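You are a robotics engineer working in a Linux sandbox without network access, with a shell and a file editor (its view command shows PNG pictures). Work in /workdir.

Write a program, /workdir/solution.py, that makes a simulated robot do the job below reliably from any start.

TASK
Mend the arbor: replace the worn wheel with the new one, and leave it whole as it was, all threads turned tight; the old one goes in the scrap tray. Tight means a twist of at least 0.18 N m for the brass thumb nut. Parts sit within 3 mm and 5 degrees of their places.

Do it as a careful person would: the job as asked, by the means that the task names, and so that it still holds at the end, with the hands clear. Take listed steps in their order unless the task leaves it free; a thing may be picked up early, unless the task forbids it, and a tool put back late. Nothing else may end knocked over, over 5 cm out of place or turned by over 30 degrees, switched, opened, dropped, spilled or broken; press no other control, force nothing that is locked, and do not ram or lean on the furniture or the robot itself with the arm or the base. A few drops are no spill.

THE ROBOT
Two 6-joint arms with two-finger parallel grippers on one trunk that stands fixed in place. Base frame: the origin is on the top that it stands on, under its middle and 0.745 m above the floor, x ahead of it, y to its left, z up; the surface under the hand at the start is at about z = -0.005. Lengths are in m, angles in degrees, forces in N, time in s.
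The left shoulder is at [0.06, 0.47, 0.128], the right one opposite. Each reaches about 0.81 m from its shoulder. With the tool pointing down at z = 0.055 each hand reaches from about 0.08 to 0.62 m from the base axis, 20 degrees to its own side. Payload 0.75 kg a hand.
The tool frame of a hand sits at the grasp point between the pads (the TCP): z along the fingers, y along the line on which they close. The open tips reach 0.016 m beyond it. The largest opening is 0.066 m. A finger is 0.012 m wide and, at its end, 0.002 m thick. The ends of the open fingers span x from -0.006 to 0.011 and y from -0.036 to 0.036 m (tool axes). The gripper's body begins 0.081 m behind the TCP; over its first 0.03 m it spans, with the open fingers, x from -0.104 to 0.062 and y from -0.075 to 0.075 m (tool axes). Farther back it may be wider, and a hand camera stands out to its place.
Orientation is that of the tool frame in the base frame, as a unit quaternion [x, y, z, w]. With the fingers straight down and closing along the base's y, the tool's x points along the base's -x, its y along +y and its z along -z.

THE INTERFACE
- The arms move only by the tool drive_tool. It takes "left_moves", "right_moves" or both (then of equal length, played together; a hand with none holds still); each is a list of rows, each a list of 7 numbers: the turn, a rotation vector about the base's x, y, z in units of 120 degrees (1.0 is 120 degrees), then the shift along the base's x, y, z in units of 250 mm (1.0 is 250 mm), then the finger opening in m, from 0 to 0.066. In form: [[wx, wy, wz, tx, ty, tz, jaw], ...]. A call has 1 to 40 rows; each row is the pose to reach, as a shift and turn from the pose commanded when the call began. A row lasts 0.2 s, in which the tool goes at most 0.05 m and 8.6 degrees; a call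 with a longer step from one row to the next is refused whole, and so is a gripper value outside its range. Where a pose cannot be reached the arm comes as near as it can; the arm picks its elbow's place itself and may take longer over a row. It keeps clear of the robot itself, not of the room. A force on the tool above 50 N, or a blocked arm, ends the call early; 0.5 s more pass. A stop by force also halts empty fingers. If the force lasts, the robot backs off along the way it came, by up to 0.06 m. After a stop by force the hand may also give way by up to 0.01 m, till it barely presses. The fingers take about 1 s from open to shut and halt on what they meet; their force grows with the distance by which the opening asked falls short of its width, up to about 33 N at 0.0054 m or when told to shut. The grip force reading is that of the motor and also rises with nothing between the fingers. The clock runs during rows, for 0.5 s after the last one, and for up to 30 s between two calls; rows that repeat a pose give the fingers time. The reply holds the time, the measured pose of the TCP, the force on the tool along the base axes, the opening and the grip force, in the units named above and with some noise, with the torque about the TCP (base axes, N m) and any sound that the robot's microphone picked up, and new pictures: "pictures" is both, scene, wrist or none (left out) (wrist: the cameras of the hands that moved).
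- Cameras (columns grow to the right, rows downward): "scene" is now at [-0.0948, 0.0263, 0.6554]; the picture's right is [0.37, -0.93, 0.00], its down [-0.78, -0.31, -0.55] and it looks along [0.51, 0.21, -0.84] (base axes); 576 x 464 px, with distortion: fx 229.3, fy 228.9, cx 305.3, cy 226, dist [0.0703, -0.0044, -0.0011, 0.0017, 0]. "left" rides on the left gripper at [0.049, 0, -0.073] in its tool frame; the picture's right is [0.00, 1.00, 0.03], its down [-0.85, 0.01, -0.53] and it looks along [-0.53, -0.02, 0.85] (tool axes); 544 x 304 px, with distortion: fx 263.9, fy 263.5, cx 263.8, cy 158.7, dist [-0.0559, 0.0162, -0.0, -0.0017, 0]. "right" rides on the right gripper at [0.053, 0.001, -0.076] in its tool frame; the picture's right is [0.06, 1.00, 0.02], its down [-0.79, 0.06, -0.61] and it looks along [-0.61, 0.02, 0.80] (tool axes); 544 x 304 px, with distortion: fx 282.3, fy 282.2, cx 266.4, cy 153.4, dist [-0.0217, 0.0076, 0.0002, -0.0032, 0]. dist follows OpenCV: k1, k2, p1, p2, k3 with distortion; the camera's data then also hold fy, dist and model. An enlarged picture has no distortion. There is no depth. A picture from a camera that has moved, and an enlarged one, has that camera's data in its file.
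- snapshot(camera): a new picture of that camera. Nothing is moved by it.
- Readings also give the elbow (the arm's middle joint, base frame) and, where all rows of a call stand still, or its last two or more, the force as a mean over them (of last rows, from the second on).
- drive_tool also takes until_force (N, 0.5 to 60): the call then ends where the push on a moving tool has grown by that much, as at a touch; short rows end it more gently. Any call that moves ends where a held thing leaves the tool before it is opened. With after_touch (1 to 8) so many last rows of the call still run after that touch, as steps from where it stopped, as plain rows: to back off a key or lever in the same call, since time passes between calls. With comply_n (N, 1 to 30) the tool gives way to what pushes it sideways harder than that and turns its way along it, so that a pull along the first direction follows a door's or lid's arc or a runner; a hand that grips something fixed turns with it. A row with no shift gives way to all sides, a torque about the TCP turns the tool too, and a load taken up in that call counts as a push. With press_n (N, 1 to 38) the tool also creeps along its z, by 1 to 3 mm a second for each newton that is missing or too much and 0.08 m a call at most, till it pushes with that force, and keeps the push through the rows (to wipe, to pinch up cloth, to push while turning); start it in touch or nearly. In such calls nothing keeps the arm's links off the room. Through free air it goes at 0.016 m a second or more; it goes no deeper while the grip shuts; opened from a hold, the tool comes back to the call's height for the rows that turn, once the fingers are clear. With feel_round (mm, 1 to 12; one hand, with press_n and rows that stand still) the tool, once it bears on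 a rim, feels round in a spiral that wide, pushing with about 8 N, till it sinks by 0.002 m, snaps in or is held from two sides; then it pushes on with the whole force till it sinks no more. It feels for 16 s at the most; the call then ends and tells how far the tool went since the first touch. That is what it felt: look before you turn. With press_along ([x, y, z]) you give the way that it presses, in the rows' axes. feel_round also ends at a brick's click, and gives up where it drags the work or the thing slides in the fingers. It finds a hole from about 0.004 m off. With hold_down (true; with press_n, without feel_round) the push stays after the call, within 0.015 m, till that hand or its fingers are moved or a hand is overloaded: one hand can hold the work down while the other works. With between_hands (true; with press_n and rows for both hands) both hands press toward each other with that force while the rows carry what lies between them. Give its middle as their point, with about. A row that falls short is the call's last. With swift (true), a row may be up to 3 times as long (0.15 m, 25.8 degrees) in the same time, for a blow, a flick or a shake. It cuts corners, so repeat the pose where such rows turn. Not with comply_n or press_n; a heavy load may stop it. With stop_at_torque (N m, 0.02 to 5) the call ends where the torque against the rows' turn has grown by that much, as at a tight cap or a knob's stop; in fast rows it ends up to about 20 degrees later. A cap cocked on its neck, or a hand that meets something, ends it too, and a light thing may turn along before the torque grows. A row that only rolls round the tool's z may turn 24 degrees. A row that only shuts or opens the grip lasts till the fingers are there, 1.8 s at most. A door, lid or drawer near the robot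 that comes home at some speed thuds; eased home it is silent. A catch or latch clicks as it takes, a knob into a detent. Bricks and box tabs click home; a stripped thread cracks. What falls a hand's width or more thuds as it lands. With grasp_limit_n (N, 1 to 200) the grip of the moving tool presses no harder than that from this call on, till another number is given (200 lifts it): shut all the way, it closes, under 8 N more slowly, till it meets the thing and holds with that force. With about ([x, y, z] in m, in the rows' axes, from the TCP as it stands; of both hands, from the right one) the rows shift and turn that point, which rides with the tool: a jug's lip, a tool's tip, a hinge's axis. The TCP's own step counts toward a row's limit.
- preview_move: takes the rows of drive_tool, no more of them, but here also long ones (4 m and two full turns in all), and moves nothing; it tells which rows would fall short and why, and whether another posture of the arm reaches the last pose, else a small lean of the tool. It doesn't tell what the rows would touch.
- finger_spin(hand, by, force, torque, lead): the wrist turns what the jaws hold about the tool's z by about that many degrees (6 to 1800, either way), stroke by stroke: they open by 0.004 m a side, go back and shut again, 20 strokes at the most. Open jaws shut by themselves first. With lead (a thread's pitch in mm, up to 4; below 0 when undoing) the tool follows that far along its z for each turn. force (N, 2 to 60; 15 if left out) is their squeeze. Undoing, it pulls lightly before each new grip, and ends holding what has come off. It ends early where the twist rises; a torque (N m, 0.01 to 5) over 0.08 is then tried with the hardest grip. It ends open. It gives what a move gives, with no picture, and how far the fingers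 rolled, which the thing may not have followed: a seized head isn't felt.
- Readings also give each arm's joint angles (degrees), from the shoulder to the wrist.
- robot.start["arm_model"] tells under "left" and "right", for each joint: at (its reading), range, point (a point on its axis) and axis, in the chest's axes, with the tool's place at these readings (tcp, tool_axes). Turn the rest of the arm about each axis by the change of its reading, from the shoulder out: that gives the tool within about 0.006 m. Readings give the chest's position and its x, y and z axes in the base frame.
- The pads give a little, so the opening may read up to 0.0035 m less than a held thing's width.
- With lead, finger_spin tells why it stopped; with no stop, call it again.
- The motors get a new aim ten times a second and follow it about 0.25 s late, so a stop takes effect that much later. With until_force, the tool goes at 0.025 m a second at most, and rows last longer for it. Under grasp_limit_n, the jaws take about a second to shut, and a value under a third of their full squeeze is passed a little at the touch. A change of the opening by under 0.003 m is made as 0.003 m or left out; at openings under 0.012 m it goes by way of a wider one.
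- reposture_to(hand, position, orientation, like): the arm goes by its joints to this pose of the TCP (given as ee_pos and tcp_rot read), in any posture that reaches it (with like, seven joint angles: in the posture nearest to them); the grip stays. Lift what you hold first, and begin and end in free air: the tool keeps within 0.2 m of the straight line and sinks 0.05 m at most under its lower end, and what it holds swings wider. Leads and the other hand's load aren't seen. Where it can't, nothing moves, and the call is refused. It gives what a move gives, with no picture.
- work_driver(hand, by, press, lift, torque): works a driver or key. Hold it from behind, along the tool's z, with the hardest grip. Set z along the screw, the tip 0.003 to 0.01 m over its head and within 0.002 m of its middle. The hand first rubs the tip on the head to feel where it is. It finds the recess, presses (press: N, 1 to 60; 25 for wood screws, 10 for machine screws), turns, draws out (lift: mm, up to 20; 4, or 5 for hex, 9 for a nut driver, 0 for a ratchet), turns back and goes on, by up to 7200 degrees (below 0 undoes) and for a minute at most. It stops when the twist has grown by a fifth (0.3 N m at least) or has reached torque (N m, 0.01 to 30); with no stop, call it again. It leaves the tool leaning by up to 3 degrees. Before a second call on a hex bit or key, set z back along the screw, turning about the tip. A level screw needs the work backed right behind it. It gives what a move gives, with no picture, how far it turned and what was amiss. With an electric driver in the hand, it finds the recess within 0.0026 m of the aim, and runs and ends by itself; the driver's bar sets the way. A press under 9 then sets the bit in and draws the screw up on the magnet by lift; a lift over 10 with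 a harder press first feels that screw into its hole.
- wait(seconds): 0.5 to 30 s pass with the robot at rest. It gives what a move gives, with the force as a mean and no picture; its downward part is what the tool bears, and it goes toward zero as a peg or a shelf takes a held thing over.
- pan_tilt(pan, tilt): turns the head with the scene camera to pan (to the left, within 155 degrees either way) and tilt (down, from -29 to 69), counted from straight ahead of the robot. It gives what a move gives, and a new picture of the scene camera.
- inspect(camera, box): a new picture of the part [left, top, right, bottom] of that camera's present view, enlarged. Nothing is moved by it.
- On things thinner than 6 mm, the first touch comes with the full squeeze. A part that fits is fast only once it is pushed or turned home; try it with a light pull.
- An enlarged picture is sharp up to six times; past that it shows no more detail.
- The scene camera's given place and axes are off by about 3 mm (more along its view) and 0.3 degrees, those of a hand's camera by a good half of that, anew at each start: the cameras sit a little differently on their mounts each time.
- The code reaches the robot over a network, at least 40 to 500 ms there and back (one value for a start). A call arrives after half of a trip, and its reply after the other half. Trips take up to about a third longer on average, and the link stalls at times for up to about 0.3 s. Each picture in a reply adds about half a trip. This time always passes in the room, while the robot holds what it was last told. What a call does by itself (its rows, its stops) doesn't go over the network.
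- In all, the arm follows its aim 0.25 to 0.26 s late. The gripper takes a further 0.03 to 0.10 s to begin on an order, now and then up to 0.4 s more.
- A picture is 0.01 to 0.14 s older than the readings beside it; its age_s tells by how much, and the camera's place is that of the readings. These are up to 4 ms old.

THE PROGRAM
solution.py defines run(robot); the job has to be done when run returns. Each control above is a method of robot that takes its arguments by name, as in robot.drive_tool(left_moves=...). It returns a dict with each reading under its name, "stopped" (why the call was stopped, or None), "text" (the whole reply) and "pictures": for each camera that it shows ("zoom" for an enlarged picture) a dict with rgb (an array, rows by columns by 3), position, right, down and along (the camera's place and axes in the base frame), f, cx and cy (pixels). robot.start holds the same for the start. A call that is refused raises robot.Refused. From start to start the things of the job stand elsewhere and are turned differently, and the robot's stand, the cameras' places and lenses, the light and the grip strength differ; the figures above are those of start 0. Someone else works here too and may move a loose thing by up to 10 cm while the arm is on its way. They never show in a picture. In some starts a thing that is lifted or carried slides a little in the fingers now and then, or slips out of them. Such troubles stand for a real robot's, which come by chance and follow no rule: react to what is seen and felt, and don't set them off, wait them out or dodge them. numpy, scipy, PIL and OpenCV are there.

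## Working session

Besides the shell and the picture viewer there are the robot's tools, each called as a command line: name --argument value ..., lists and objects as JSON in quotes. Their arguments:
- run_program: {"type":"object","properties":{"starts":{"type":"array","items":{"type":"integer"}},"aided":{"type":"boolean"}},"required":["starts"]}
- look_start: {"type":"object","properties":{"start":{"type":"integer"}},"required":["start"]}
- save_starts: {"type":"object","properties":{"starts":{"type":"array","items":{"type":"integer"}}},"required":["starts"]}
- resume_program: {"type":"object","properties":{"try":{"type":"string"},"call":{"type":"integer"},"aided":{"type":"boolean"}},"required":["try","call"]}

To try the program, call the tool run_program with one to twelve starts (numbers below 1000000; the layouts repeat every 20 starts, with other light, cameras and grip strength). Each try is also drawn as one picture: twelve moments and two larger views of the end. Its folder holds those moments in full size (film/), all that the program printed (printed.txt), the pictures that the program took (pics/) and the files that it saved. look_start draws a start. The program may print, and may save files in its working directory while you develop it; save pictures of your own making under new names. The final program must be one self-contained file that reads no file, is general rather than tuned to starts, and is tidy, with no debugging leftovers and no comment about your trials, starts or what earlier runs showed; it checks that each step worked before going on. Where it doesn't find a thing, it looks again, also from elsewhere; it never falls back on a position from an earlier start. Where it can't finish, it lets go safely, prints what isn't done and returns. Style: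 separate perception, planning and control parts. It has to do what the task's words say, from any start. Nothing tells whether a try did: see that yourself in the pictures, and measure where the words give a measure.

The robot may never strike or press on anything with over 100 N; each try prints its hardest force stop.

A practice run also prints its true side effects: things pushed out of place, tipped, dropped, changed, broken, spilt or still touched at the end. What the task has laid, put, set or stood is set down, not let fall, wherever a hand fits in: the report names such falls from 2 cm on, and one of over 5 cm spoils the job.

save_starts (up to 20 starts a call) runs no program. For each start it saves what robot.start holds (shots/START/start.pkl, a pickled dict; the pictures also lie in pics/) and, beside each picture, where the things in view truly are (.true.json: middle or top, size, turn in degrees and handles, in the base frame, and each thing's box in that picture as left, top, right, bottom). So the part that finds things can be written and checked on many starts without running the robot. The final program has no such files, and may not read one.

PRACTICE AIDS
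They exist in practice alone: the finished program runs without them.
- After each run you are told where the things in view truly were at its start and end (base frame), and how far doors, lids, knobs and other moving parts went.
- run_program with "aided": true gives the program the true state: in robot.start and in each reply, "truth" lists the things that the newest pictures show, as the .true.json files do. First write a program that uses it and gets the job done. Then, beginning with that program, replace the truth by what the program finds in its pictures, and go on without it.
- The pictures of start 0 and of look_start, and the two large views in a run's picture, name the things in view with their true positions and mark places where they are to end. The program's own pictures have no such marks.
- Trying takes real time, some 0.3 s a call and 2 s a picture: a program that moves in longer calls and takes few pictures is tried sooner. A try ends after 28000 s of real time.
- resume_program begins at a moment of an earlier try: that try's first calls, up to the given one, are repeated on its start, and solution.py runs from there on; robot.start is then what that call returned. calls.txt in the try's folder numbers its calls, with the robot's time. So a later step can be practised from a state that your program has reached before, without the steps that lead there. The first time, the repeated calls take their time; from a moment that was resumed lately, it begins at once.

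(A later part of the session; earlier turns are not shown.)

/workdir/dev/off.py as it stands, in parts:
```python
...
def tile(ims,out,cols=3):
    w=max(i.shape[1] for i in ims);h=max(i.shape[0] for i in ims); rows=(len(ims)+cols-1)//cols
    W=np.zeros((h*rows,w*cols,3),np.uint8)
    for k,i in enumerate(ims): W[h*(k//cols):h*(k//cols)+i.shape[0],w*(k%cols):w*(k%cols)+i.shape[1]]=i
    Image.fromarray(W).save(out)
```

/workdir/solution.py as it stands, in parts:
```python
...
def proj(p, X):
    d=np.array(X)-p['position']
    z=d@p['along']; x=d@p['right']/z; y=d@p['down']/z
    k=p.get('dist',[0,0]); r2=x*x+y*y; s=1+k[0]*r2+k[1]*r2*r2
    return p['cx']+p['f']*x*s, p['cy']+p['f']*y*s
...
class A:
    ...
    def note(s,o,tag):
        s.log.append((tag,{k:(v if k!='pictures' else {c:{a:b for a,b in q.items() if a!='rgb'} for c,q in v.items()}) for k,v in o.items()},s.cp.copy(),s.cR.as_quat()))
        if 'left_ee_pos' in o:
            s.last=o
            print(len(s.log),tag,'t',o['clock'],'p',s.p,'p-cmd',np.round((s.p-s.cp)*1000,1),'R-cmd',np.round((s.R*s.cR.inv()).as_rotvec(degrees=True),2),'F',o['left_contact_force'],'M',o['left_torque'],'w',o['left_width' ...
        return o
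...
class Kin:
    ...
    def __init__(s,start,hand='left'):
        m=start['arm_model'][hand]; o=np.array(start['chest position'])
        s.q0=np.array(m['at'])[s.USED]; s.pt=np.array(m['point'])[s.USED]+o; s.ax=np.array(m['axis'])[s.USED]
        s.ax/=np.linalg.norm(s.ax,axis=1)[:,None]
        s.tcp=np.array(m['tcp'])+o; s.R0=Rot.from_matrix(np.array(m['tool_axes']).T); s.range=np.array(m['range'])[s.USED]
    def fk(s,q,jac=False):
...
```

View /workdir/pics/a.png

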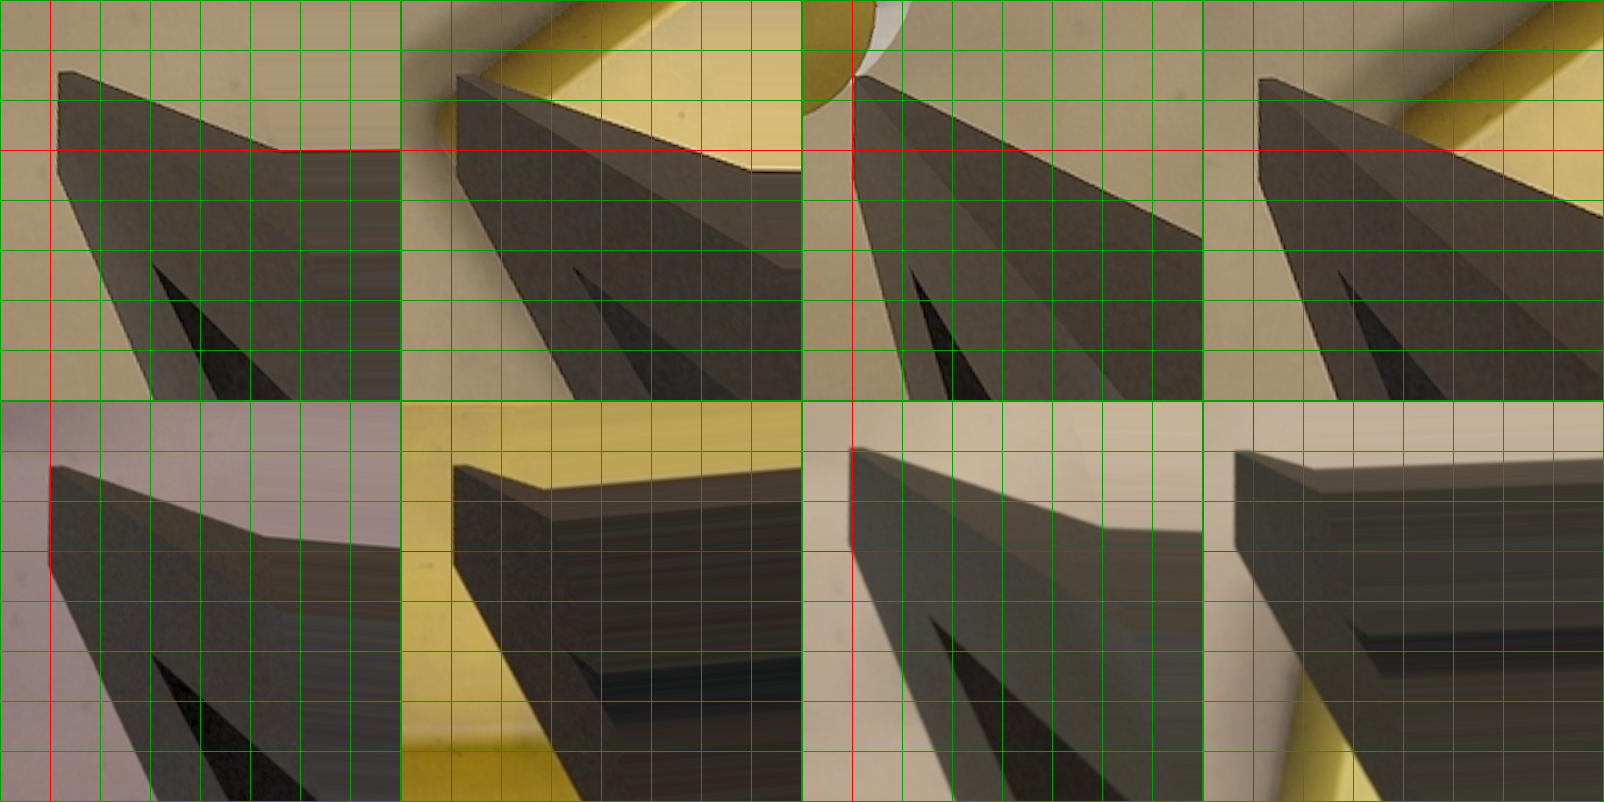

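```bash
mkdir -p /workdir/src && cd /workdir
cat > src/10_head.py <<'EOF'
"""Replace the worn wheel of the polishing arbor.

The head camera finds the things. The left arm then calibrates itself on the arbor with its hand
camera, takes the stack apart, scraps the worn wheel and builds the stack up again.

Lengths are in m and angles in degrees. The parts' measures are nominal: all of them are
multiplied by one scale, which the calibration finds.
"""
from dataclasses import dataclass

import cv2
import numpy as np
from scipy.optimize import least_squares
from scipy.spatial.transform import Rotation as Rot

MM = 0.001
UP = np.array([0.0, 0.0, 1.0])


class Trouble(Exception):
    """A step has not worked."""


def unit(v):
    return v / np.linalg.norm(v, axis=-1, keepdims=True)


def apart(a, b):
    """Distance of two points as seen from above."""
    return float(np.hypot(a[0] - b[0], a[1] - b[1]))


def lean(axis):
    """Angle between a direction and the vertical."""
    return float(np.degrees(np.arccos(np.clip(axis[2], -1, 1))))


def frame_of(axis):
    """Rows x, y, z of a frame whose z is the axis."""
    x = unit(np.cross([0.0, 1.0, 0.0], axis))
    return np.array([x, np.cross(axis, x), axis])


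def pointing_down(yaw):
    """The tool's orientation with its fingers straight down and its camera facing along yaw."""
    return Rot.from_euler("z", yaw, degrees=True) * Rot.from_quat([0, 1, 0, 0])


@dataclass
class Pose:
    place: np.ndarray
    turn: Rot

    def to_world(self, point):
        return self.place + self.turn.apply(point)

    def to_local(self, point):
        return self.turn.inv().apply(point - self.place)

    def raised(self, by):
        return Pose(self.place + by * UP, self.turn)


EOF
cat > src/20_vision.py <<'EOF'
# ------------------------------------------------------------------------------------------------
# Perception: pictures and outlines
# ------------------------------------------------------------------------------------------------

class View:
    """A picture with its camera; origin and axes replace the camera's given place."""

    def __init__(self, picture, origin=None, axes=None):
        self.rgb = np.asarray(picture["rgb"], np.uint8)
        if origin is None:
            origin = np.array(picture["position"], float)
            axes = Rot.from_matrix([picture[k] for k in ("right", "down", "along")]).as_matrix()
        self.origin, self.axes = origin, axes
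        self.f = picture["f"]
        self.lens = np.array([[self.f, 0, picture["cx"] - 0.5],
                              [0, picture.get("fy", self.f), picture["cy"] - 0.5], [0, 0, 1]])
        self.dist = np.array(picture.get("dist", np.zeros(5)), float)
        self.size = np.array(self.rgb.shape[1::-1])
        self.tone = cv2.GaussianBlur(16 * np.sqrt(self.rgb.astype(np.float32) + 8), (0, 0), 0.9)

    def project(self, points):
        local = (np.asarray(points) - self.origin) @ self.axes.T
        depth = np.maximum(local[..., 2], 1e-4)
        x, y = local[..., 0] / depth, local[..., 1] / depth
        k1, k2, p1, p2, k3 = self.dist
        r2 = np.minimum(x * x + y * y, 3)
        radial = 1 + r2 * (k1 + r2 * (k2 + r2 * k3))
        u = x * radial + 2 * p1 * x * y + p2 * (r2 + 2 * x * x)
        v = y * radial + p1 * (r2 + 2 * y * y) + 2 * p2 * x * y
        return np.stack([u, v], -1) * np.diag(self.lens)[:2] + self.lens[:2, 2]

    def ray(self, pixel):
        x, y = cv2.undistortPoints(np.array([[pixel]], float), self.lens, self.dist).ravel()
        return unit(np.array([x, y, 1]) @ self.axes)

    def shows(self, pixels, margin=3):
        return np.all((pixels >= margin) & (pixels < self.size - 1 - margin), axis=-1)

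    def box_round(self, point, height):
        """The part of the picture that shows so much round a point."""
        share = min(1.0, height * self.f / ((point - self.origin) @ self.axes[2]) / self.size[1])
        size = self.size * abs(share)
        corner = np.clip(self.project(point) - size / 2, 0, self.size - size)
        return [int(v) for v in (*corner, *(corner + size))]


def sample(image, pixels):
    pixels = pixels.astype(np.float32)
    return cv2.remap(image, pixels[..., 0], pixels[..., 1], cv2.INTER_LINEAR,
                     borderMode=cv2.BORDER_REPLICATE)


class Turned:
    """A round body: its edges (radius, height) and the drums (radius, foot, top) that hide them."""

    def __init__(self, rings, drums, scale=MM):
        self.rings = np.array(rings, float).reshape(-1, 2) * scale
        self.drums = np.array(drums, float).reshape(-1, 3) * scale

    def scaled(self, scale):
        return Turned(self.rings, self.drums, scale)

    def raised(self, by):
        return Turned(self.rings + [0, by], self.drums + [0, by, by], 1)

    def __add__(self, other):
        return Turned([*self.rings, *other.rings], [*self.drums, *other.drums], 1)

    def edges(self, eye):
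        """Points and tangents of the edges that can be seen from the eye."""
        points = []
        for radius, height in self.rings:
            a = np.linspace(0, 2 * np.pi, int(max(48, 5000 * radius)), endpoint=False)
            points.append(np.c_[radius * np.cos(a), radius * np.sin(a), np.full(len(a), height)])
        points = np.vstack(points)
        sight = eye - points
        nearest = -(points[:, :2] * sight[:, :2]).sum(1) / (sight[:, :2] ** 2).sum(1)
        seen = np.ones(len(points), bool)
        for radius, foot, top in self.drums:
            enters = np.maximum(foot - points[:, 2], MM) / sight[:, 2]
            leaves = (top - points[:, 2]) / sight[:, 2]
            passing = points + np.clip(nearest, enters, leaves)[:, None] * sight
            seen &= (leaves <= enters) | (np.hypot(*passing[:, :2].T) >= radius)
        return points[seen], unit(np.cross(UP, points[seen]))


class Fingers:
    """The outline of the two fingertips in the tool's frame."""

    CORNERS = MM * np.array([[-9.6, 2.6, -4], [-2.3, 0.5, 16], [7.7, 0.5, 16], [7.7, 2, 16],
                             [10.8, 8.8, 1]])

    def __init__(self, opening):
        self.opening = opening

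    def edges(self, eye):
        points, tangents = [], []
        for side in (1, -1):
            corners = (self.CORNERS + [0, self.opening / 2, 0]) * [1, side, 1]
            for a, b in zip(corners, corners[1:]):
                line = np.linspace(a, b, min(32, int(np.linalg.norm(b - a) / (0.3 * MM))))[1:-1]
                points.append(line)
                tangents.append(np.tile(unit(b - a), (len(line), 1)))
        return np.vstack(points), np.vstack(tangents)


@dataclass
class Fit:
    """Where a body was found, and the share of its outline that lies on edges of the picture."""
    centre: np.ndarray
    axis: np.ndarray
    support: float


def outline(view, body, centre, axis):
    """The body's edge points (from its centre), their pixels and their normals in the picture."""
    frame = frame_of(axis)
    points, tangents = (v @ frame for v in body.edges(frame @ (view.origin - centre)))
    pixels = view.project(centre + points)
    along = unit(view.project(centre + points + 1e-4 * tangents) - pixels + 1e-9)
    seen = view.shows(pixels)
    return points[seen], pixels[seen], (along[:, ::-1] * [-1, 1])[seen]


def nearest_edges(view, pixels, normals, reach):
    """How far along each normal the picture has an edge, and a weight for it (0: none)."""
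    steps = np.arange(-reach - 1, reach + 1.01, 0.5)
    profile = sample(view.tone, pixels[:, None] + steps[:, None] * normals[:, None])
    slope = np.linalg.norm(profile[:, 2:] - profile[:, :-2], axis=2)
    before, here, after, steps = slope[:, :-2], slope[:, 1:-1], slope[:, 2:], steps[2:-2]
    merit = (here > before) * (here >= after) * here / (here + 8)
    merit = merit * np.exp(-0.8 * (steps / reach) ** 2)
    best = np.arange(len(pixels)), merit.argmax(1)
    a, b, c = before[best], here[best], after[best]
    found = (merit[best] > 0) & (b > 2)
    offsets = steps[best[1]] + 0.25 * (a - c) / np.minimum(a - 2 * b + c, -1e-6)
    return np.where(found, offsets, 0), np.where(found, b / (b + 6), 0)


def search(view, body, centre, axis, reach, depth):
    """Where the outline matches best, within reach of centre across the view and depth along it."""
    gx, gy = (cv2.Sobel(view.tone, cv2.CV_32F, *d) / 8 for d in ((1, 0), (0, 1)))
    xx, xy, yy = (gx * gx).sum(2), (gx * gy).sum(2), (gy * gy).sum(2)
    distance = np.linalg.norm(centre - view.origin)
    w = int(reach * view.f / distance)
    cos2, sin2 = (np.pad(cv2.GaussianBlur(g / (xx + yy + 16), (0, 0), 1.2), w)
                  for g in (xx - yy, 2 * xy))
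    best, found = 0, centre
    count = int(depth / distance / 0.02)
    for stretch in 1 + 0.02 * np.arange(-count, count + 1):
        arm = (centre - view.origin) * stretch
        _, pixels, normals = outline(view, body, view.origin + arm, axis)
        match = np.zeros((2 * w + 1, 2 * w + 1), np.float32)
        for (u, v), (a, b) in zip(np.round(pixels).astype(int), normals.astype(np.float32)):
            window = np.s_[v:v + 2 * w + 1, u:u + 2 * w + 1]
            match += (a * a - b * b) * cos2[window] + 2 * a * b * sin2[window]
        _, score, _, shift = cv2.minMaxLoc(match / max(len(pixels), 1))
        if score > best:
            ray = view.ray(view.project(centre) + shift - w)
            best, found = score, view.origin + ray * (arm @ view.axes[2]) / (ray @ view.axes[2])
    return found


def refine(view, body, centre, axis, tilt):
    """Pull the outline onto the picture's edges; tilt is how far the axis may be off."""
    expected, give = axis, np.radians(tilt)
    for reach in (6, 4, 3, 2, 2):
        points, pixels, normals = outline(view, body, centre, axis)
        if len(points) < 20:
            return Fit(centre, axis, 0.0)
        offsets, strength = nearest_edges(view, pixels, normals, reach)
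        across = frame_of(axis)[:2]
        motions = [*np.eye(3), *(np.cross(a, points) for a in across)]
        slopes = np.array([((view.project(centre + points + 1e-5 * m) - pixels) * normals).sum(1)
                           for m in motions]).T / 1e-5
        stiffness = np.array([1e4, 1e4, 1e4, 25 / give ** 2, 25 / give ** 2])
        rest = np.r_[0, 0, 0, across @ np.cross(axis, expected)]
        weights = strength
        for power in (1, 1, 2, 2, 2, 2):
            step = np.linalg.solve(slopes.T @ (slopes * weights[:, None]) + np.diag(stiffness),
                                   slopes.T @ (weights * offsets) + stiffness * rest)
            misses = slopes @ step - offsets
            weights = strength / (1 + (misses / (0.3 * reach)) ** 2) ** power
        centre, axis = centre + step[:3], Rot.from_rotvec(step[3:] @ across).apply(axis)
    return Fit(centre, axis, support(view, body, centre, axis))


def support(view, body, centre, axis):
    """The share of the outline that has an edge of the same direction under it."""
    _, pixels, normals = outline(view, body, centre, axis)
    if len(pixels) < 20:
        return 0.0
    offsets, strength = nearest_edges(view, pixels, normals, 2)
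    at = (pixels + offsets[:, None] * normals)[:, None]
    across, along = (np.linalg.norm(sample(view.tone, at + d[:, None])
                                    - sample(view.tone, at - d[:, None]), axis=2)[:, 0]
                     for d in (normals, normals[:, ::-1] * [-1, 1]))
    return float(np.mean((strength > 0) & (abs(offsets) < 1.5) & (across > 2.5 * along)))


def locate(view, body, centre, axis=UP, reach=0.01, depth=0.005, tilt=1.0):
    return refine(view, body, search(view, body, centre, axis, reach, depth), axis, tilt)


EOF
cat > src/30_parts.py <<'EOF'
@dataclass(frozen=True)
class Part:
    """A part of the stack. Its place is the middle of its top face."""
    name: str
    radius: float
    height: float
    grip: tuple         # where it lies in the tool's frame when it is held well
    body: Turned


WHEEL_BODY = Turned([(27.8, -0.4), (28, -17), (5.6, -0.5)], [(28, -18, 0)])
WHEEL_GRIP = (2 * MM, 0, 2.5 * MM)
NEW = Part("new wheel", 28 * MM, 18 * MM, WHEEL_GRIP, WHEEL_BODY)
WORN = Part("worn wheel", 28 * MM, 18 * MM, WHEEL_GRIP, WHEEL_BODY)
FELT = Part("felt wheel", 28 * MM, 18 * MM, WHEEL_GRIP, WHEEL_BODY)
FLANGE = Part("flange", 18 * MM, 9 * MM, (2 * MM, 0, 9 * MM),
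              Turned([(17.8, -0.3), (18, -8.8), (5.6, -0.5)], [(18, -9, 0)]))
NUT = Part("thumb nut", 16 * MM, 16 * MM, (0, 0, 4 * MM),
           Turned([(16, -0.5), (16.05, -10.5), (5.6, -0.5)], [(16.1, -11, 0), (9.3, -16, -11)]))
STACK = Turned([(27.8, -0.4), (28, -16.5), (27.95, -33.9)], [(28, -36, 0), (18, 0, 9), (16.3, 13, 29)])


EOF
cat > src/50_arm.py <<'EOF'
# ------------------------------------------------------------------------------------------------
# Control
# ------------------------------------------------------------------------------------------------

JOINTS = [0, 1, 3, 4, 5, 6]         # those of the seven readings that can move
WIDE_OPEN = 0.066


class Chain:
    """The arm's kinematics; offsets and shift take its readings to where it truly is."""

    def __init__(self, start, side):
        model, chest = start["arm_model"][side], np.array(start["chest position"])
        self.home = np.array(model["at"])[JOINTS]
        self.limits = np.array(model["range"])[JOINTS].T
        self.points = np.array(model["point"])[JOINTS] + chest
        self.axes = unit(np.array(model["axis"])[JOINTS])
        self.tool = Pose(model["tcp"] + chest, Rot.from_matrix(np.transpose(model["tool_axes"])))
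        self.shoulder = self.points[1]
        self.offsets, self.shift = np.zeros(6), np.zeros(3)

    def _walk(self, joints):
        angles = np.radians(joints + self.offsets - self.home)
        turn, shift, axes, points = np.eye(3), self.shift, [], []
        for own, axis, point in zip(Rot.from_rotvec(self.axes * angles[:, None]).as_matrix(),
                                    self.axes, self.points):
            axes.append(turn @ axis)
            points.append(turn @ point + shift)
            shift, turn = shift + turn @ (point - own @ point), turn @ own
        pose = Pose(turn @ self.tool.place + shift, Rot.from_matrix(turn) * self.tool.turn)
        return pose, np.array(axes), np.array(points)

    def pose(self, joints):
        return self._walk(joints)[0]

    def solve(self, goal, joints):
        """The joint readings near the given ones that reach the goal, or None."""
        for _ in range(40):
            pose, axes, points = self._walk(joints)
            error = np.r_[goal.place - pose.place, (goal.turn * pose.turn.inv()).as_rotvec()]
            if abs(error).max() < 2e-5:
                inside = (joints > self.limits[0] + 1) & (joints < self.limits[1] - 1)
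                return joints if inside.all() else None
            slopes = np.radians(np.c_[np.cross(axes, pose.place - points), axes].T)
            step = np.linalg.solve(slopes.T @ slopes + 1e-9 * np.eye(6), slopes.T @ error)
            joints = joints + step * min(1, 20 / abs(step).max())
        return None


class Arm:
    """Moves one arm in true coordinates, and leads each joint by its sag and friction."""

    SAG = np.array([0, -0.95, -0.62, 0, 0, 0])
    FRICTION = np.array([0.22, 0.58, 0.40, 0.16, 0.08, 0.2])

    def __init__(self, robot, side):
        self.robot, self.side = robot, side
        self.as_read, self.chain = Chain(robot.start, side), Chain(robot.start, side)
        self.lead = self.SAG.copy()         # the command less the reading
        self.jaw = WIDE_OPEN
        self.take(robot.start)

    def take(self, reply):
        """Keep a reply's readings; the tool's place is read more finely than the joints are."""
        self.reply = reply
        joints = np.array(reply[self.side + "_joint angles"])[JOINTS]
        pose = Pose(np.array(reply[self.side + "_ee_pos"]), self.as_read.pose(joints).turn)
        finer = self.as_read.solve(pose, joints)
        self.joints = joints if finer is None else finer
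        self.width = reply[self.side + "_width"]
        return reply

    @property
    def pose(self):
        return self.chain.pose(self.joints)

    def _drive(self, commands, **options):
        """Send joint commands as rows, and keep track of how far the command leads."""
        begin = self.as_read.pose(self.joints + self.lead)
        rows = []
        for command in commands:
            pose = self.as_read.pose(command)
            turn = (pose.turn * begin.turn.inv()).as_rotvec(degrees=True)
            rows.append([*(turn / 120).tolist(), *((pose.place - begin.place) / 0.25).tolist(),
                         float(self.jaw)])
        reply = self.take(self.robot.drive_tool(**{self.side + "_moves": rows}, **options))
        self.lead = self.SAG.copy() if reply["stopped"] else commands[-1] - self.joints
        return reply

    def _in_free_air(self):
        """With nothing in the way, the lead cannot be more than sag and friction."""
        self.lead = np.clip(self.lead, self.SAG - self.FRICTION, self.SAG + self.FRICTION)

    def follow(self, poses, free=True, **options):
        """Go through the poses, one a row. Not free: the tool may touch something."""
        commands, command, reached, joints = [], self.joints + self.lead, self.joints, self.joints
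        for pose in poses:
            joints = self.chain.solve(pose, joints)
            if joints is None:
                raise Trouble("a place is out of the arm's reach")
            moves = abs(joints - reached) > 0.05
            led = joints + self.SAG + np.sign(joints - reached) * self.FRICTION
            command, reached = np.where(moves, led, command), np.where(moves, joints, reached)
            commands.append(command)
        for first in range(0, len(commands), 40):
            if self._drive(commands[first:first + 40], **options)["stopped"]:
                return False
        if free:
            self._in_free_air()
        return True

    def move(self, goal, step=0.02, **options):
        return self.follow(line(self.pose, goal, step), **options)

    def settle(self, goal, within=0.5 * MM, tries=8):
        """Correct the pose till it is that near to the goal."""
        for _ in range(tries):
            place = self.pose.place
            if apart(place, goal.place) < within and abs(place[2] - goal.place[2]) < 2 * within:
                return
            self.move(goal, step=0.004)

    def set_jaw(self, opening, **options):
        self.jaw = min(opening, WIDE_OPEN)
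        return self._drive([self.joints + self.lead] * 2, **options)

    def spin(self, by, **options):
        reply = self.take(self.robot.finger_spin(hand=self.side, by=float(by), **options))
        self.lead = self.SAG.copy()
        return reply


def line(begin, end, step):
    """Poses along a straight way, at most step and seven degrees apart."""
    shift, turn = end.place - begin.place, (end.turn * begin.turn.inv()).as_rotvec()
    count = int(max(np.linalg.norm(shift) / step, np.degrees(np.linalg.norm(turn)) / 6)) + 1
    return [Pose(begin.place + t * shift, Rot.from_rotvec(t * turn) * begin.turn)
            for t in np.arange(1, count + 1) / count]


class HandEye:
    """An arm's own camera, and the calibration of the arm by it."""

    def __init__(self, arm):
        self.arm = arm
        self.picture = arm.robot.start["pictures"][arm.side]
        given, pose = View(self.picture), arm.as_read.pose(arm.as_read.home)
        self.origin, self.axes = pose.to_local(given.origin), pose.turn.inv().apply(given.axes)
        self.sightings, self.landmarks = [], {}

    def _placed(self, picture, pose):
        return View(picture, pose.to_world(self.origin), pose.turn.apply(self.axes))

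    def _enlarged(self, point, height, pose):
        box = self._placed(self.picture, pose).box_round(point, height)
        reply = self.arm.robot.inspect(camera=self.arm.side, box=box)
        return self._placed(reply["pictures"]["zoom"], pose)

    def look(self, point, height):
        """An enlarged view of so much round a point."""
        return self._enlarged(point, height, self.arm.pose)

    def register(self):
        """Correct the camera's place on the hand by where it sees the fingertips."""
        tool = Pose(np.zeros(3), Rot.identity())
        view = self._enlarged(np.array([0, 0, 0.012]), 0.062, tool)
        fit = locate(view, Fingers(self.arm.width), np.zeros(3), reach=0.008, depth=0.012, tilt=0.1)
        if fit.support > 0.7:
            self.origin = self.origin - fit.centre
        return fit.support > 0.7

    def add_sighting(self, name, rough_place, fit, scale, tilt):
        """Note how an upright thing that stays put was seen, its axis good to tilt degrees."""
        pose = self.arm.pose
        self.landmarks.setdefault(name, rough_place)
        self.sightings.append((list(self.landmarks).index(name), self.arm.joints,
                               (pose.to_local(fit.centre) - self.origin) / scale,
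                               pose.turn.inv().apply(fit.axis), tilt))

    def calibrate(self, scale):
        """Fit the arm's errors to all sightings; returns the parts' scale and the landmarks."""
        chain, rough = self.arm.chain, np.array(list(self.landmarks.values()))

        def adopt(x):
            chain.offsets, chain.shift = x[:6] * [1.5, 1, 1, 3, 3, 3], x[6:9] * 5 * MM
            places = rough + x[10:].reshape(-1, 3) * [3 * MM, 3 * MM, 6 * MM]
            return scale * (1 + 0.02 * x[9]), places

        def misfit(x):
            size, places = adopt(x)
            errors = [x]
            for index, joints, sight, axis, tilt in self.sightings:
                pose = chain.pose(joints)
                miss = pose.to_world(self.origin + size * sight) - places[index]
                errors += [miss / (0.3 * MM), np.degrees(pose.turn.apply(axis)[:2]) / tilt]
            return np.concatenate(errors)

        best = least_squares(misfit, np.zeros(10 + rough.size), loss="soft_l1", f_scale=2,
                             max_nfev=25)
        size, places = adopt(best.x)
        self.last_misfit = best.fun
        return size, dict(zip(self.landmarks, places))


EOF
cat > dev/log.py <<'EOF'
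# ---- dev logging
import builtins, pickle
np.set_printoptions(precision=4,suppress=True,linewidth=200)
_LOG=open('log.txt','w'); _VIEWS=[]; _N=[0]
def log(*a): builtins.print('[%d]'%_N[0],*a,file=_LOG,flush=True)
def print(*a): builtins.print(*a); log('PRINT',*a)
def mm(v): return np.round(np.array(v)*1000,1)
class Spy:
    def __init__(s,r): s.r=r; s.start=r.start; s.Refused=r.Refused; s.truth=r.start.get('truth')
    def __getattr__(s,n):
        def call(**kw):
            o=getattr(s.r,n)(**kw); _N[0]+=1
            if o.get('truth'): s.truth=o['truth']
            extra=[l for l in o['text'].split('\n') if not l.startswith(('left_','right_','chest','head pan','clock','left joints','right joints')) and 'has an f' not in l]
            if 'left_ee_pos' in o:
                log(' ',n,{k:(len(v) if k.endswith('moves') else v) for k,v in kw.items()},'t',o['clock'],mm(o['left_ee_pos']),'F',o['left_contact_force'],'M',o['left_torque'],'w',o['left_width'],o['left_grasp_force'],'J6',o['left_joint angles'][-1],'STOP '+str(o['stopped']) if o['stopped'] else '',*extra)
            return o
        return call
_locate=locate
def locate(view,body,centre,axis=UP,**kw):
    fit=_locate(view,body,centre,axis,**kw)
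    k=len(_VIEWS); _VIEWS.append(0)
    log('fit',k,'at',mm(fit.centre),'off',mm(fit.centre-centre),'tilt',np.round(np.degrees(fit.axis[:2]),2),'sup %.2f'%fit.support)
    im=view.rgb.copy()
    for p in outline(view,body,fit.centre,fit.axis)[1][::2]: im[int(round(p[1])),int(round(p[0]))]=(0,255,0)
    cv2.imwrite('fit%03d.jpg'%k,im[...,::-1],[cv2.IMWRITE_JPEG_QUALITY,93])
    pickle.dump(dict(png=cv2.imencode('.png',view.rgb)[1],origin=view.origin,axes=view.axes,lens=view.lens,dist=view.dist,body=body.__dict__,centre=centre,axis=axis,kw=kw,fit=fit.__dict__,call=_N[0]),open('fit%03d.pkl'%k,'wb'))
    return fit
_follow=Arm.follow
def follow(self,poses,**kw):
    ok=_follow(self,poses,**kw); log('     goal',mm(poses[-1].place),'err',mm(self.pose.place-poses[-1].place),np.round((self.pose.turn*poses[-1].turn.inv()).as_rotvec(degrees=True),1)); return ok
Arm.follow=follow
EOF
cat > dev/e6.py <<'EOF'
def truths(robot,name): return [(x['centre'],x['tilt'],x['yaw']) for x in robot.truth if x['name']==name and 'centre' in x]
def setup(robot):
    T={x['name']:x for x in robot.truth if 'centre' in x}
    arm=Arm(robot,'left'); eye=HandEye(arm)
    s=T['felt wheel']['size'][0]/0.056
    top=np.r_[T['felt wheel']['centre'][:2],T['felt wheel']['foot_top_z'][1]]
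    new=np.r_[T['new wheel']['centre'][:2],T['new wheel']['foot_top_z'][1]]
    def over(p,yaw,local):
        R=pointing_down(yaw); return Pose(p-R.apply(local),R)
    d=top-arm.chain.shoulder; yaw0=np.degrees(np.arctan2(d[1],d[0]))
    for i,(dy,local) in enumerate(((60,(0.06,0,0.11)),(110,(0.04,0,0.08)),(30,(0.08,0,0.08)),(-60,(0.05,0,0.08)),(0,(0.03,0,0.07)))):
        arm.move(over(top,yaw0+dy,local),step=0.035)
        if i==0: log('register',eye.register())
        v=eye.look(top,0.11)
        fit=locate(v,STACK.scaled(s),top,reach=0.03 if i==0 else 0.015,depth=0.015 if i==0 else 0.006,tilt=10)
        eye.add_sighting('arbor',top,fit,s,0.2); s,L=eye.calibrate(s); top=L['arbor']
        log('cal',s,mm(top),arm.chain.offsets,mm(arm.chain.shift))
    log(np.round(eye.last_misfit,1))
    return T,arm,eye,s,top,new,over,yaw0
def run(robot):
    robot=Spy(robot)
    T,arm,eye,s,top,new,over,yaw0=setup(robot)
    v=eye.look(top+0.027*UP,0.07)
    fit=locate(v,NUT.body.scaled(s),top+0.027*s*UP,tilt=0.2)
    g=over(fit.centre,yaw0,NUT.grip)
    arm.jaw=0.048
    arm.move(g.raised(0.025)); arm.move(g,step=0.005); arm.settle(g)
    v=eye.look(fit.centre,0.06); locate(v,NUT.body.scaled(s),fit.centre,tilt=0.2)
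    arm.set_jaw(0,grasp_limit_n=20)
    v=eye.look(fit.centre,0.06); f=locate(v,NUT.body.scaled(s),fit.centre,tilt=0.2); log('local',mm(arm.pose.to_local(f.centre)))
    for i in range(8):
        o=arm.spin(-720,lead=-1.5*s,force=25)
        v=eye.look(arm.pose.to_world(NUT.grip),0.06); f=locate(v,NUT.body.scaled(s),arm.pose.to_world(NUT.grip),tilt=2)
        log('pose',mm(arm.pose.place),'local',mm(arm.pose.to_local(f.centre)),truths(robot,'brass thumb nut'),truths(robot,'arbor shaft'))
        if o['left_grasp_force']>5: break
EOF
cat > build.sh <<'EOF'
#!/bin/sh
cd /workdir
if [ $# -gt 0 ]; then cat src/*.py dev/log.py "$@" > solution.py; else cat src/*.py > solution.py; fi
python3 -m py_compile solution.py
EOF
chmod +x build.sh; ./build.sh dev/e6.py
```

```text
(no output)
```

run_program --starts '[1]' --aided true

```text
start 1: the program ran to its end; ended at 36 s after 27 calls; force stops 0; side effects: arbor nut is still touched; picture: runs/009_start1/film.png
truly, at the start (base frame, m): new wheel middle [0.115, 0.278, 0.007], turned 16.0 degrees; felt wheel middle [0.244, 0.149, 0.08], turned -86.0 degrees; clamping flange middle [0.244, 0.149, 0.093], turned -86.0 degrees; brass thumb nut middle [0.244, 0.149, 0.109], turned -90.0 degrees; worn wheel middle [0.244, 0.149, 0.063], turned -86.0 degrees; scrap tray top [0.305, 0.254, 0.002], turned 86.0 degrees; gear shifter middle [0.32, -0.414, 0.006], turned -89.0 degrees; brass bell middle [0.427, -0.399, 0.019], turned -143.0 degrees; blue bar end middle [0.235, -0.329, 0.011], turned -110.0 degrees; lock ring middle [0.328, -0.315, 0.004], turned -45.0 degrees; scrap tray middle [0.305, 0.254, 0.011], turned -94.0 degrees; arbor leaflet middle [0.545, 0.285, 0.128], turned -84.0 degrees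; brake lever middle [0.409, -0.199, 0.053], turned -52.0 degrees; lock ring middle [0.333, -0.188, 0.004], turned -97.0 degrees; handlebar leaflet middle [0.594, -0.245, 0.128], turned -86.0 degrees
truly, at the end (base frame, m): new wheel middle [0.115, 0.278, 0.007], turned 16.0 degrees; felt wheel middle [0.244, 0.151, 0.08], turned -86.0 degrees; clamping flange middle [0.244, 0.151, 0.093], turned -86.0 degrees; brass thumb nut middle [0.244, 0.151, 0.109], turned -99.0 degrees; worn wheel middle [0.244, 0.15, 0.063], turned -86.0 degrees; scrap tray top [0.305, 0.254, 0.002], turned 86.0 degrees; arbor shaft middle [0.244, 0.15, 0.06], turned -86.0 degrees; scrap tray middle [0.305, 0.254, 0.011], turned -94.0 degrees; rubber grip middle [0.313, -0.002, 0.048], turned -74.0 degrees; end plug middle [0.278, -0.079, 0.011], turned 86.0 degrees; gear shifter middle [0.32, -0.414, 0.006], turned -89.0 degrees; arbor leaflet middle [0.545, 0.285, 0.128], turned -84.0 degrees; brass bell middle [0.427, -0.399, 0.019], turned -143.0 degrees; blue bar end middle [0.235, -0.329, 0.011], turned -110.0 degrees; lock ring middle [0.328, -0.315, 0.004], turned -45.0 degrees; lock ring middle [0.333, -0.188, 0.004], turned -97.0 degrees
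```

```bash
cd /workdir && cut -c1-420 runs/009_start1/log.txt
```

```text
[1]   drive_tool {'left_moves': 9} t 2.4 [305.8 149.4 196.8] F [-3.0, 4.6, -3.6] M [0.04, 0.07, -0.04] w 0.0659 0.0 J6 51.9 
[1]      goal [304.  148.8 199. ] err [ 1.8  0.6 -2.2] [ 0.6  0.9 -0.2]
[2] fit 0 at [ 1.1  1.8 -0.6] off [ 1.1  1.8 -0.6] tilt [ 0. -0.] sup 0.99
[2] register True
[3] fit 1 at [241.7 137.   73.3] off [ -2.3 -12.  -15.7] tilt [0. 0.] sup 0.00
[3] cal 0.9570342746487316 [244.  148.   85.7] [-0.8899 -0.9967 -0.3093 -0.0359  1.3297 -1.1878] [0.1 2.9 2.3]
[4]   drive_tool {'left_moves': 9} t 5.3 [269.6 165.6 154.4] F [2.9, -3.7, 1.2] M [0.02, 0.04, -0.08] w 0.0659 0.1 J6 105.8 
[4]      goal [269.8 178.5 165.7] err [ 2.6 -3.6 -1.1] [-0.3 -0.6  0. ]
[5] fit 2 at [237.4 159.1 106.3] off [-6.6 11.2 20.7] tilt [ 0.51 -0.39] sup 0.94
[5] cal 0.6959998177672563 [242.  151.2 176.7] [-1.1484 -5.2487 -5.2325  0.0203 10.3431  6.8255] [  6.2  -7.1 -14.6]
[6]   drive_tool {'left_moves': 15} t 9.3 [315.3  85.6 198.3] F [-3.6, 6.3, -3.6] M [-0.03, -0.04, 0.05] w 0.0659 0.0 J6 19.0 
[6]      goal [311.2 111.  256.7] err [ 0.4 -2.  -4.9] [-0.  -0.3  0.7]
[7] fit 3 at [242.  151.2 176.7] off [0. 0. 0.] tilt [0. 0.] sup 0.00
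[7] cal 0.6923156596861845 [242.1 151.1 176.7] [-1.1187 -5.0959 -5.3464  0.0218 10.3042  6.8596] [  5.9  -6.4 -14.9]
[8]   drive_tool {'left_moves': 16} t 13.4 [214.6  81.5 211. ] F [2.6, -6.1, 1.9] M [-0.04, -0.04, 0.06] w 0.0659 0.1 J6 -60.2 
[8]      goal [216.9 107.8 256.7] err [-0.7 -1.9  3.2] [-0.2  0.1 -0.2]
[9] fit 4 at [229.4 154.4 172.2] off [-12.7   3.4  -4.4] tilt [-0.01  0.01] sup 0.27
[9] cal 0.6970306998286404 [241.5 151.8 141.2] [-0.9475 -5.3949 -2.2233 -0.1197  7.5333  4.5268] [  7.   -7.9 -34.9]
[10]   drive_tool {'left_moves': 11} t 16.6 [255.1 106.7 197.4] F [3.1, -4.6, 2.0] M [0.06, 0.0, -0.06] w 0.0659 0.1 J6 -5.2 
[10]      goal [256.5 125.8 211.2] err [-1.5  0.5  0.5] [-0.1  0.1 -1.1]
[11] fit 5 at [231.  159.1 125.7] off [-10.6   7.3 -15.5] tilt [-0. -0.] sup 0.20
[11] cal 0.6986062005262466 [241.8 153.6 141.6] [-2.0895 -5.769  -1.8038 -0.2178  7.4426  1.4035] [  6.4 -14.5 -34.1]
[11] [ -1.4  -5.8  -1.8  -0.1   2.5   0.5   1.3  -2.9  -6.8   0.1  -0.7   1.5   8.8  17.2   0.1   1.   -1.3  -0.3  -0.3   0.    1.8   1.5  -1.6  35.7   0.1   4.3  -1.   -0.8  -5.2 -14.3 -12.1  -1.2  -0.4
 -13.4  17.5 -50.3  -0.6  -0. ]
[12] fit 6 at [238.  158.6 136.3] off [ -3.7   5.  -24.1] tilt [-0. -0.] sup 0.38
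[13]   drive_tool {'left_moves': 4} t 18.6 [230.6 147.6 157.1] F [2.8, -5.2, 1.4] M [0.04, -0.01, -0.03] w 0.0481 0.0 J6 -1.7 
[13]      goal [238.  158.6 165.3] err [-0.5  1.5  2.6] [-0.2 -0.   0. ]
[14]   drive_tool {'left_moves': 6} t 20.4 [229.2 148.7 133.8] F [1.1, -0.4, 10.5] M [0.26, -0.2, 0.08] w 0.0481 0.7 J6 -0.9 
[14]      goal [238.  158.6 140.3] err [-0.3 -0.1  4. ] [-0.6 -0.5  0.6]
[15]   drive_tool {'left_moves': 1} t 21.3 [229.5 148.7 133.7] F [-2.6, 2.3, 14.2] M [0.22, -0.41, 0.07] w 0.0481 0.3 J6 -1.6 
[15]      goal [238.  158.6 140.3] err [-0.  -0.1  3.9] [-0.6 -0.5 -0. ]
[16]   drive_tool {'left_moves': 1} t 22.1 [229.6 149.1 133.5] F [-4.2, 4.5, 17.8] M [0.25, -0.46, -0.01] w 0.0481 0.3 J6 -1.6 
[16]      goal [238.  158.6 140.3] err [0.1 0.3 3.6] [-0.6 -0.6 -0. ]
[17]   drive_tool {'left_moves': 1} t 22.9 [229.8 148.4 133.4] F [-6.2, 9.6, 20.4] M [0.35, -0.62, 0.04] w 0.0481 0.1 J6 -1.6 
[17]      goal [238.  158.6 140.3] err [ 0.3 -0.4  3.8] [-0.  -0.1 -0. ]
[18]   drive_tool {'left_moves': 1} t 23.8 [230.  148.  133.4] F [-3.6, 5.0, 27.4] M [0.68, -0.55, 0.07] w 0.0481 0.4 J6 -1.6 
[18]      goal [238.  158.6 140.3] err [ 0.5 -0.8  3.9] [-0.1 -0.1  0. ]
[19]   drive_tool {'left_moves': 1} t 24.6 [230.  148.  133.4] F [-3.8, 3.2, 31.7] M [0.72, -0.58, 0.11] w 0.0481 0.5 J6 -1.7 
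[19]      goal [238.  158.6 140.3] err [ 0.5 -0.8  3.7] [-0.6 -0.4 -0.1]
[20]   drive_tool {'left_moves': 1} t 25.4 [230.1 148.  133.4] F [-5.6, 7.9, 31.0] M [0.51, -0.71, 0.12] w 0.0481 0.1 J6 -1.6 
[20]      goal [238.  158.6 140.3] err [ 0.6 -0.8  3.7] [-0.7 -0.4  0. ]
[21]   drive_tool {'left_moves': 1} t 26.2 [230.1 148.  133.3] F [-5.2, 7.7, 34.2] M [0.7, -0.63, 0.02] w 0.0481 0.2 J6 -1.6 
[21]      goal [238.  158.6 140.3] err [ 0.6 -0.8  3.6] [-0.6 -0.5 -0. ]
[22]   drive_tool {'left_moves': 1} t 27.1 [230.2 148.1 133.2] F [-6.3, 9.0, 37.9] M [0.58, -0.98, 0.1] w 0.0481 1.0 J6 -1.6 
[22]      goal [238.  158.6 140.3] err [ 0.7 -0.7  3.5] [-0.6 -0.5 -0. ]
[23] fit 7 at [249.1 161.9 127.4] off [11.   3.4 -8.9] tilt [0. 0.] sup 0.49
[24]   drive_tool {'left_moves': 2, 'grasp_limit_n': 20} t 33.1 [238.2 152.2 133.4] F [-2.6, 10.8, 39.2] M [0.56, -0.6, -0.09] w 0.0285 18.4 J6 -1.9 
[25] fit 8 at [247.7 162.1 129.2] off [ 9.6  3.6 -7.1] tilt [0. 0.] sup 0.46
[25] local [-0.5  0.8 14.7]
[26]   finger_spin {'hand': 'left', 'by': -720.0, 'lead': np.float64(-1.0479093007893698), 'force': 25} t 36.0 [230.9 153.2 133.8] F [2.2, -4.7, 1.7] M [0.01, -0.27, -0.05] w 0.0174 20.3 J6 0.0 STOP the jaws are shut, and hold nothing fingers rolled: 0.0 strokes: 0 stopped: the jaws are shut, and hold nothing
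[27] fit 9 at [244.1 167.3 134.9] off [ 4.4  3.7 -6.2] tilt [-0.   -0.02] sup 0.38
[27] pose [239.6 163.3 145.1] local [ 0.7  5.4 10.5] [([0.244, 0.151, 0.109], 1, -99.0)] [([0.244, 0.15, 0.06], 1, -86.0)]
```

```bash
cd /workdir
python3 - <<'EOF'
s=open('dev/e6.py').read()
s=s.replace("((60,(0.06,0,0.11)),(110,(0.04,0,0.08)),(30,(0.08,0,0.08)),(-60,(0.05,0,0.08)),(0,(0.03,0,0.07)))","((60,(-0.06,0,0.11)),(110,(-0.04,0,0.08)),(30,(-0.08,0,0.08)),(-60,(-0.05,0,0.08)),(0,(-0.03,0,0.07)))")
s=s.replace("        eye.add_sighting","        assert fit.support>0.6\n        eye.add_sighting")
s=s.replace("    g=over(fit","    assert fit.support>0.5\n    g=over(fit")
open('dev/e6.py','w').write(s)
s=open('src/50_arm.py').read()
s=s.replace("""                return
            self.move(goal, step=0.004)
""","""                return
            if self.force > 14:
                raise Trouble("the hand has met something")
            self.move(goal, step=0.004)
""")
s=s.replace("""        return reply

    @property""","""        self.force = float(np.linalg.norm(reply[self.side + "_contact_force"]))
        return reply

    @property""")
open('src/50_arm.py','w').write(s)
EOF
./build.sh dev/e6.py
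```

```text
(no output)
```

run_program --starts '[1]' --aided true

```text
start 1: the program ran to its end; ended at 202 s after 27 calls; force stops 0; side effects: arbor flange1 is still touched; arbor nut was turned back after it was tightened; picture: runs/010_start1/film.png
truly, at the start (base frame, m): new wheel middle [0.115, 0.278, 0.007], turned 16.0 degrees; felt wheel middle [0.244, 0.149, 0.08], turned -86.0 degrees; clamping flange middle [0.244, 0.149, 0.093], turned -86.0 degrees; brass thumb nut middle [0.244, 0.149, 0.109], turned -90.0 degrees; worn wheel middle [0.244, 0.149, 0.063], turned -86.0 degrees; scrap tray top [0.305, 0.254, 0.002], turned 86.0 degrees; gear shifter middle [0.32, -0.414, 0.006], turned -89.0 degrees; brass bell middle [0.427, -0.399, 0.019], turned -143.0 degrees; blue bar end middle [0.235, -0.329, 0.011], turned -110.0 degrees; lock ring middle [0.328, -0.315, 0.004], turned -45.0 degrees; scrap tray middle [0.305, 0.254, 0.011], turned -94.0 degrees; arbor leaflet middle [0.545, 0.285, 0.128], turned -84.0 degrees; brake lever middle [0.409, -0.199, 0.053], turned -52.0 degrees; lock ring middle [0.333, -0.188, 0.004], turned -97.0 degrees; handlebar leaflet middle [0.594, -0.245, 0.128], turned -86.0 degrees
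truly, at the end (base frame, m): new wheel middle [0.115, 0.278, 0.007], turned 16.0 degrees; felt wheel middle [0.244, 0.149, 0.08], turned 71.0 degrees; clamping flange middle [0.245, 0.15, 0.093], turned 131.0 degrees; brass thumb nut middle [0.245, 0.149, 0.109], turned 58.0 degrees; worn wheel middle [0.244, 0.15, 0.063], turned 4.0 degrees; scrap tray top [0.305, 0.254, 0.002], turned 86.0 degrees; arbor shaft middle [0.244, 0.15, 0.06], turned -86.0 degrees; scrap tray middle [0.305, 0.254, 0.011], turned -94.0 degrees; rubber grip middle [0.313, -0.002, 0.048], turned -74.0 degrees; end plug middle [0.278, -0.079, 0.011], turned 86.0 degrees; arbor leaflet middle [0.545, 0.285, 0.128], turned -84.0 degrees; gear shifter middle [0.32, -0.414, 0.006], turned -89.0 degrees; brass bell middle [0.427, -0.399, 0.019], turned -143.0 degrees; blue bar end middle [0.235, -0.329, 0.011], turned -110.0 degrees; lock ring middle [0.328, -0.315, 0.004], turned -45.0 degrees; lock ring middle [0.333, -0.188, 0.004], turned -97.0 degrees
```

```bash
cd /workdir && cut -c1-420 runs/010_start1/log.txt | grep -v "drive_tool {'left_moves': [0-9]*} "
```

```text
[1]      goal [184.  149.2 199. ] err [ 2.2  1.1 -1.3] [0.4 0.6 0.1]
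[2] fit 0 at [ 1.1  1.8 -0.6] off [ 1.1  1.8 -0.6] tilt [ 0. -0.] sup 1.00
[2] register True
[3] fit 1 at [229.2 155.   89. ] off [-14.8   6.   -0. ] tilt [4.96 0.82] sup 0.98
[3] cal 0.9638841457330937 [244.7 149.6  90.7] [ 1.6904  0.2692  0.0617 -4.8983 -1.479  -0.5085] [-2.1 -1.6 -1.2]
[4]      goal [218.9 119.  170.7] err [-0.6 -1.6 -3.5] [ 0.1  0.1 -0.6]
[5] fit 2 at [245.9 149.5  89.5] off [ 1.2 -0.  -1.2] tilt [-0.39  0.39] sup 0.95
[5] cal 0.9761712892982082 [244.3 150.5  90.7] [ 1.8689 -0.2084  0.118  -4.7663 -0.7525  0.4742] [-0.8 -4.4 -1.2]
[6]      goal [175.1 190.7 170.7] err [ 2.2 -2.5 -0.8] [-0.3 -0.5  0.8]
[7] fit 3 at [244.6 147.8  90. ] off [ 0.3 -2.7 -0.7] tilt [ 0.41 -0.27] sup 0.94
[7] cal 0.9625235144366056 [244.3 150.4  86.3] [ 1.7617  0.0751  1.6254 -4.8827 -2.696   1.0409] [-0.9 -3.9  1.8]
[8]      goal [269.5 193.6 166.3] err [-1.4 -0.6 -2.3] [-0.1 -0.5 -0.1]
[9] fit 4 at [243.7 150.1  85.2] off [-0.6 -0.2 -1.1] tilt [-0.08 -0.48] sup 0.98
[9] cal 0.9607627002669628 [244.3 150.2  86.8] [ 1.6192  0.0977  1.4328 -4.6894 -2.607   0.9247] [-0.9 -3.5  1.5]
[10]      goal [229.4 176.2 156.8] err [1.  0.5 3.1] [-0.4 -0.1 -0.5]
[11] fit 5 at [244.1 150.3  86.6] off [-0.3  0.1 -0.2] tilt [ 0.25 -0.11] sup 0.94
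[11] cal 0.9610720345201803 [244.4 150.1  87.2] [ 1.6294  0.0804  1.3153 -4.707  -2.5271  0.9538] [-1.  -3.3  1.3]
[11] [ 1.1  0.1  1.3 -1.6 -0.8  0.3 -0.2 -0.7  0.3  0.   0.1  0.4 -0.3 -0.7  1.1  2.7  1.   0.9  0.8 -0.3 -0.5 -1.1  2.2  0.6 -0.5  0.8  1.8  0.1 -0.  -0.4 -1.9 -0.1 -1.3 -0.6  0.3 -0.5  1.  -0.4]
[12] fit 6 at [244.1 150.5 115.4] off [-0.3  0.4  2.2] tilt [0. 0.] sup 0.89
[13]      goal [244.1 150.5 144.4] err [-0.4  0.1 -0. ] [ 0.2 -0.   0.1]
[14]      goal [244.1 150.5 119.4] err [-0.2 -1.4  1.6] [0. 0. 0.]
[15]      goal [244.1 150.5 119.4] err [ 0.5  0.7 -1.4] [0.  0.2 0. ]
[16]      goal [244.1 150.5 119.4] err [ 0.5  0.5 -0.6] [-0.2  0.1  0. ]
[17]      goal [244.1 150.5 119.4] err [0.7 1.2 0.8] [-0.  -0.3 -0.1]
[18]      goal [244.1 150.5 119.4] err [-0.   0.3  0.5] [-0.  -0.1  0. ]
[19] fit 7 at [244.1 150.  115.7] off [ 0.1 -0.5  0.4] tilt [0. 0.] sup 0.85
[20]   drive_tool {'left_moves': 2, 'grasp_limit_n': 20} t 25.0 [238.5 152.8 125.8] F [-2.0, 4.0, 0.1] M [0.11, 0.12, -0.05] w 0.0303 17.9 J6 -1.3 
[21] fit 8 at [243.3 150.  115.5] off [-0.7 -0.5  0.2] tilt [ 0. -0.] sup 0.79
[21] local [-1.1  0.1  3.8]
[22]   finger_spin {'hand': 'left', 'by': -720.0, 'lead': np.float64(-1.4416080517802705), 'force': 25} t 89.2 [241.1 149.7 113.9] F [0.8, -0.6, 0.9] M [0.07, 0.0, 0.01] w 0.0659 0.0 J6 172.0  fingers rolled: -216.0 strokes: 4
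[23] fit 9 at [243.  151.6 114.5] off [-1.8  3.6 11.1] tilt [-0.13  0.15] sup 0.66
[23] pose [244.9 148.1 107.4] local [-3.9  0.3 -7.1] [([0.244, 0.149, 0.109], 0, 59.0)] [([0.244, 0.149, 0.06], 0, -85.0)]
[24]   finger_spin {'hand': 'left', 'by': -720.0, 'lead': np.float64(-1.4416080517802705), 'force': 25} t 168.0 [240.1 151.6 107.5] F [1.9, -3.2, 2.2] M [0.04, 0.07, -0.03] w 0.0659 0.0 J6 175.1  fingers rolled: -341.0 strokes: 4
[25] fit 10 at [244.7 150.5 102. ] off [ 1.1 -0.2  4.8] tilt [ 0.03 -0.05] sup 0.27
[25] pose [243.7 150.7 101.3] local [ 0.7 -0.8 -0.8] [([0.244, 0.149, 0.109], 0, 58.0)] [([0.244, 0.149, 0.06], 0, -86.0)]
[26]   finger_spin {'hand': 'left', 'by': -720.0, 'lead': np.float64(-1.4416080517802705), 'force': 25} t 201.9 [241.8 151.8 109.5] F [-1.3, 2.5, 1.9] M [0.0, -0.12, -0.01] w 0.0337 22.5 J6 -25.5 STOP the grip shut on nothing fingers rolled: -160.0 strokes: 2 stopped: the grip shut on nothing
[27] fit 11 at [245.2 148.5 100. ] off [-0.2 -2.   1.2] tilt [ 0.   -0.01] sup 0.24
[27] pose [245.5 150.5 102.8] local [-2.  -0.5  2.8] [([0.245, 0.149, 0.109], 1, 58.0)] [([0.244, 0.15, 0.06], 1, -86.0)]
```

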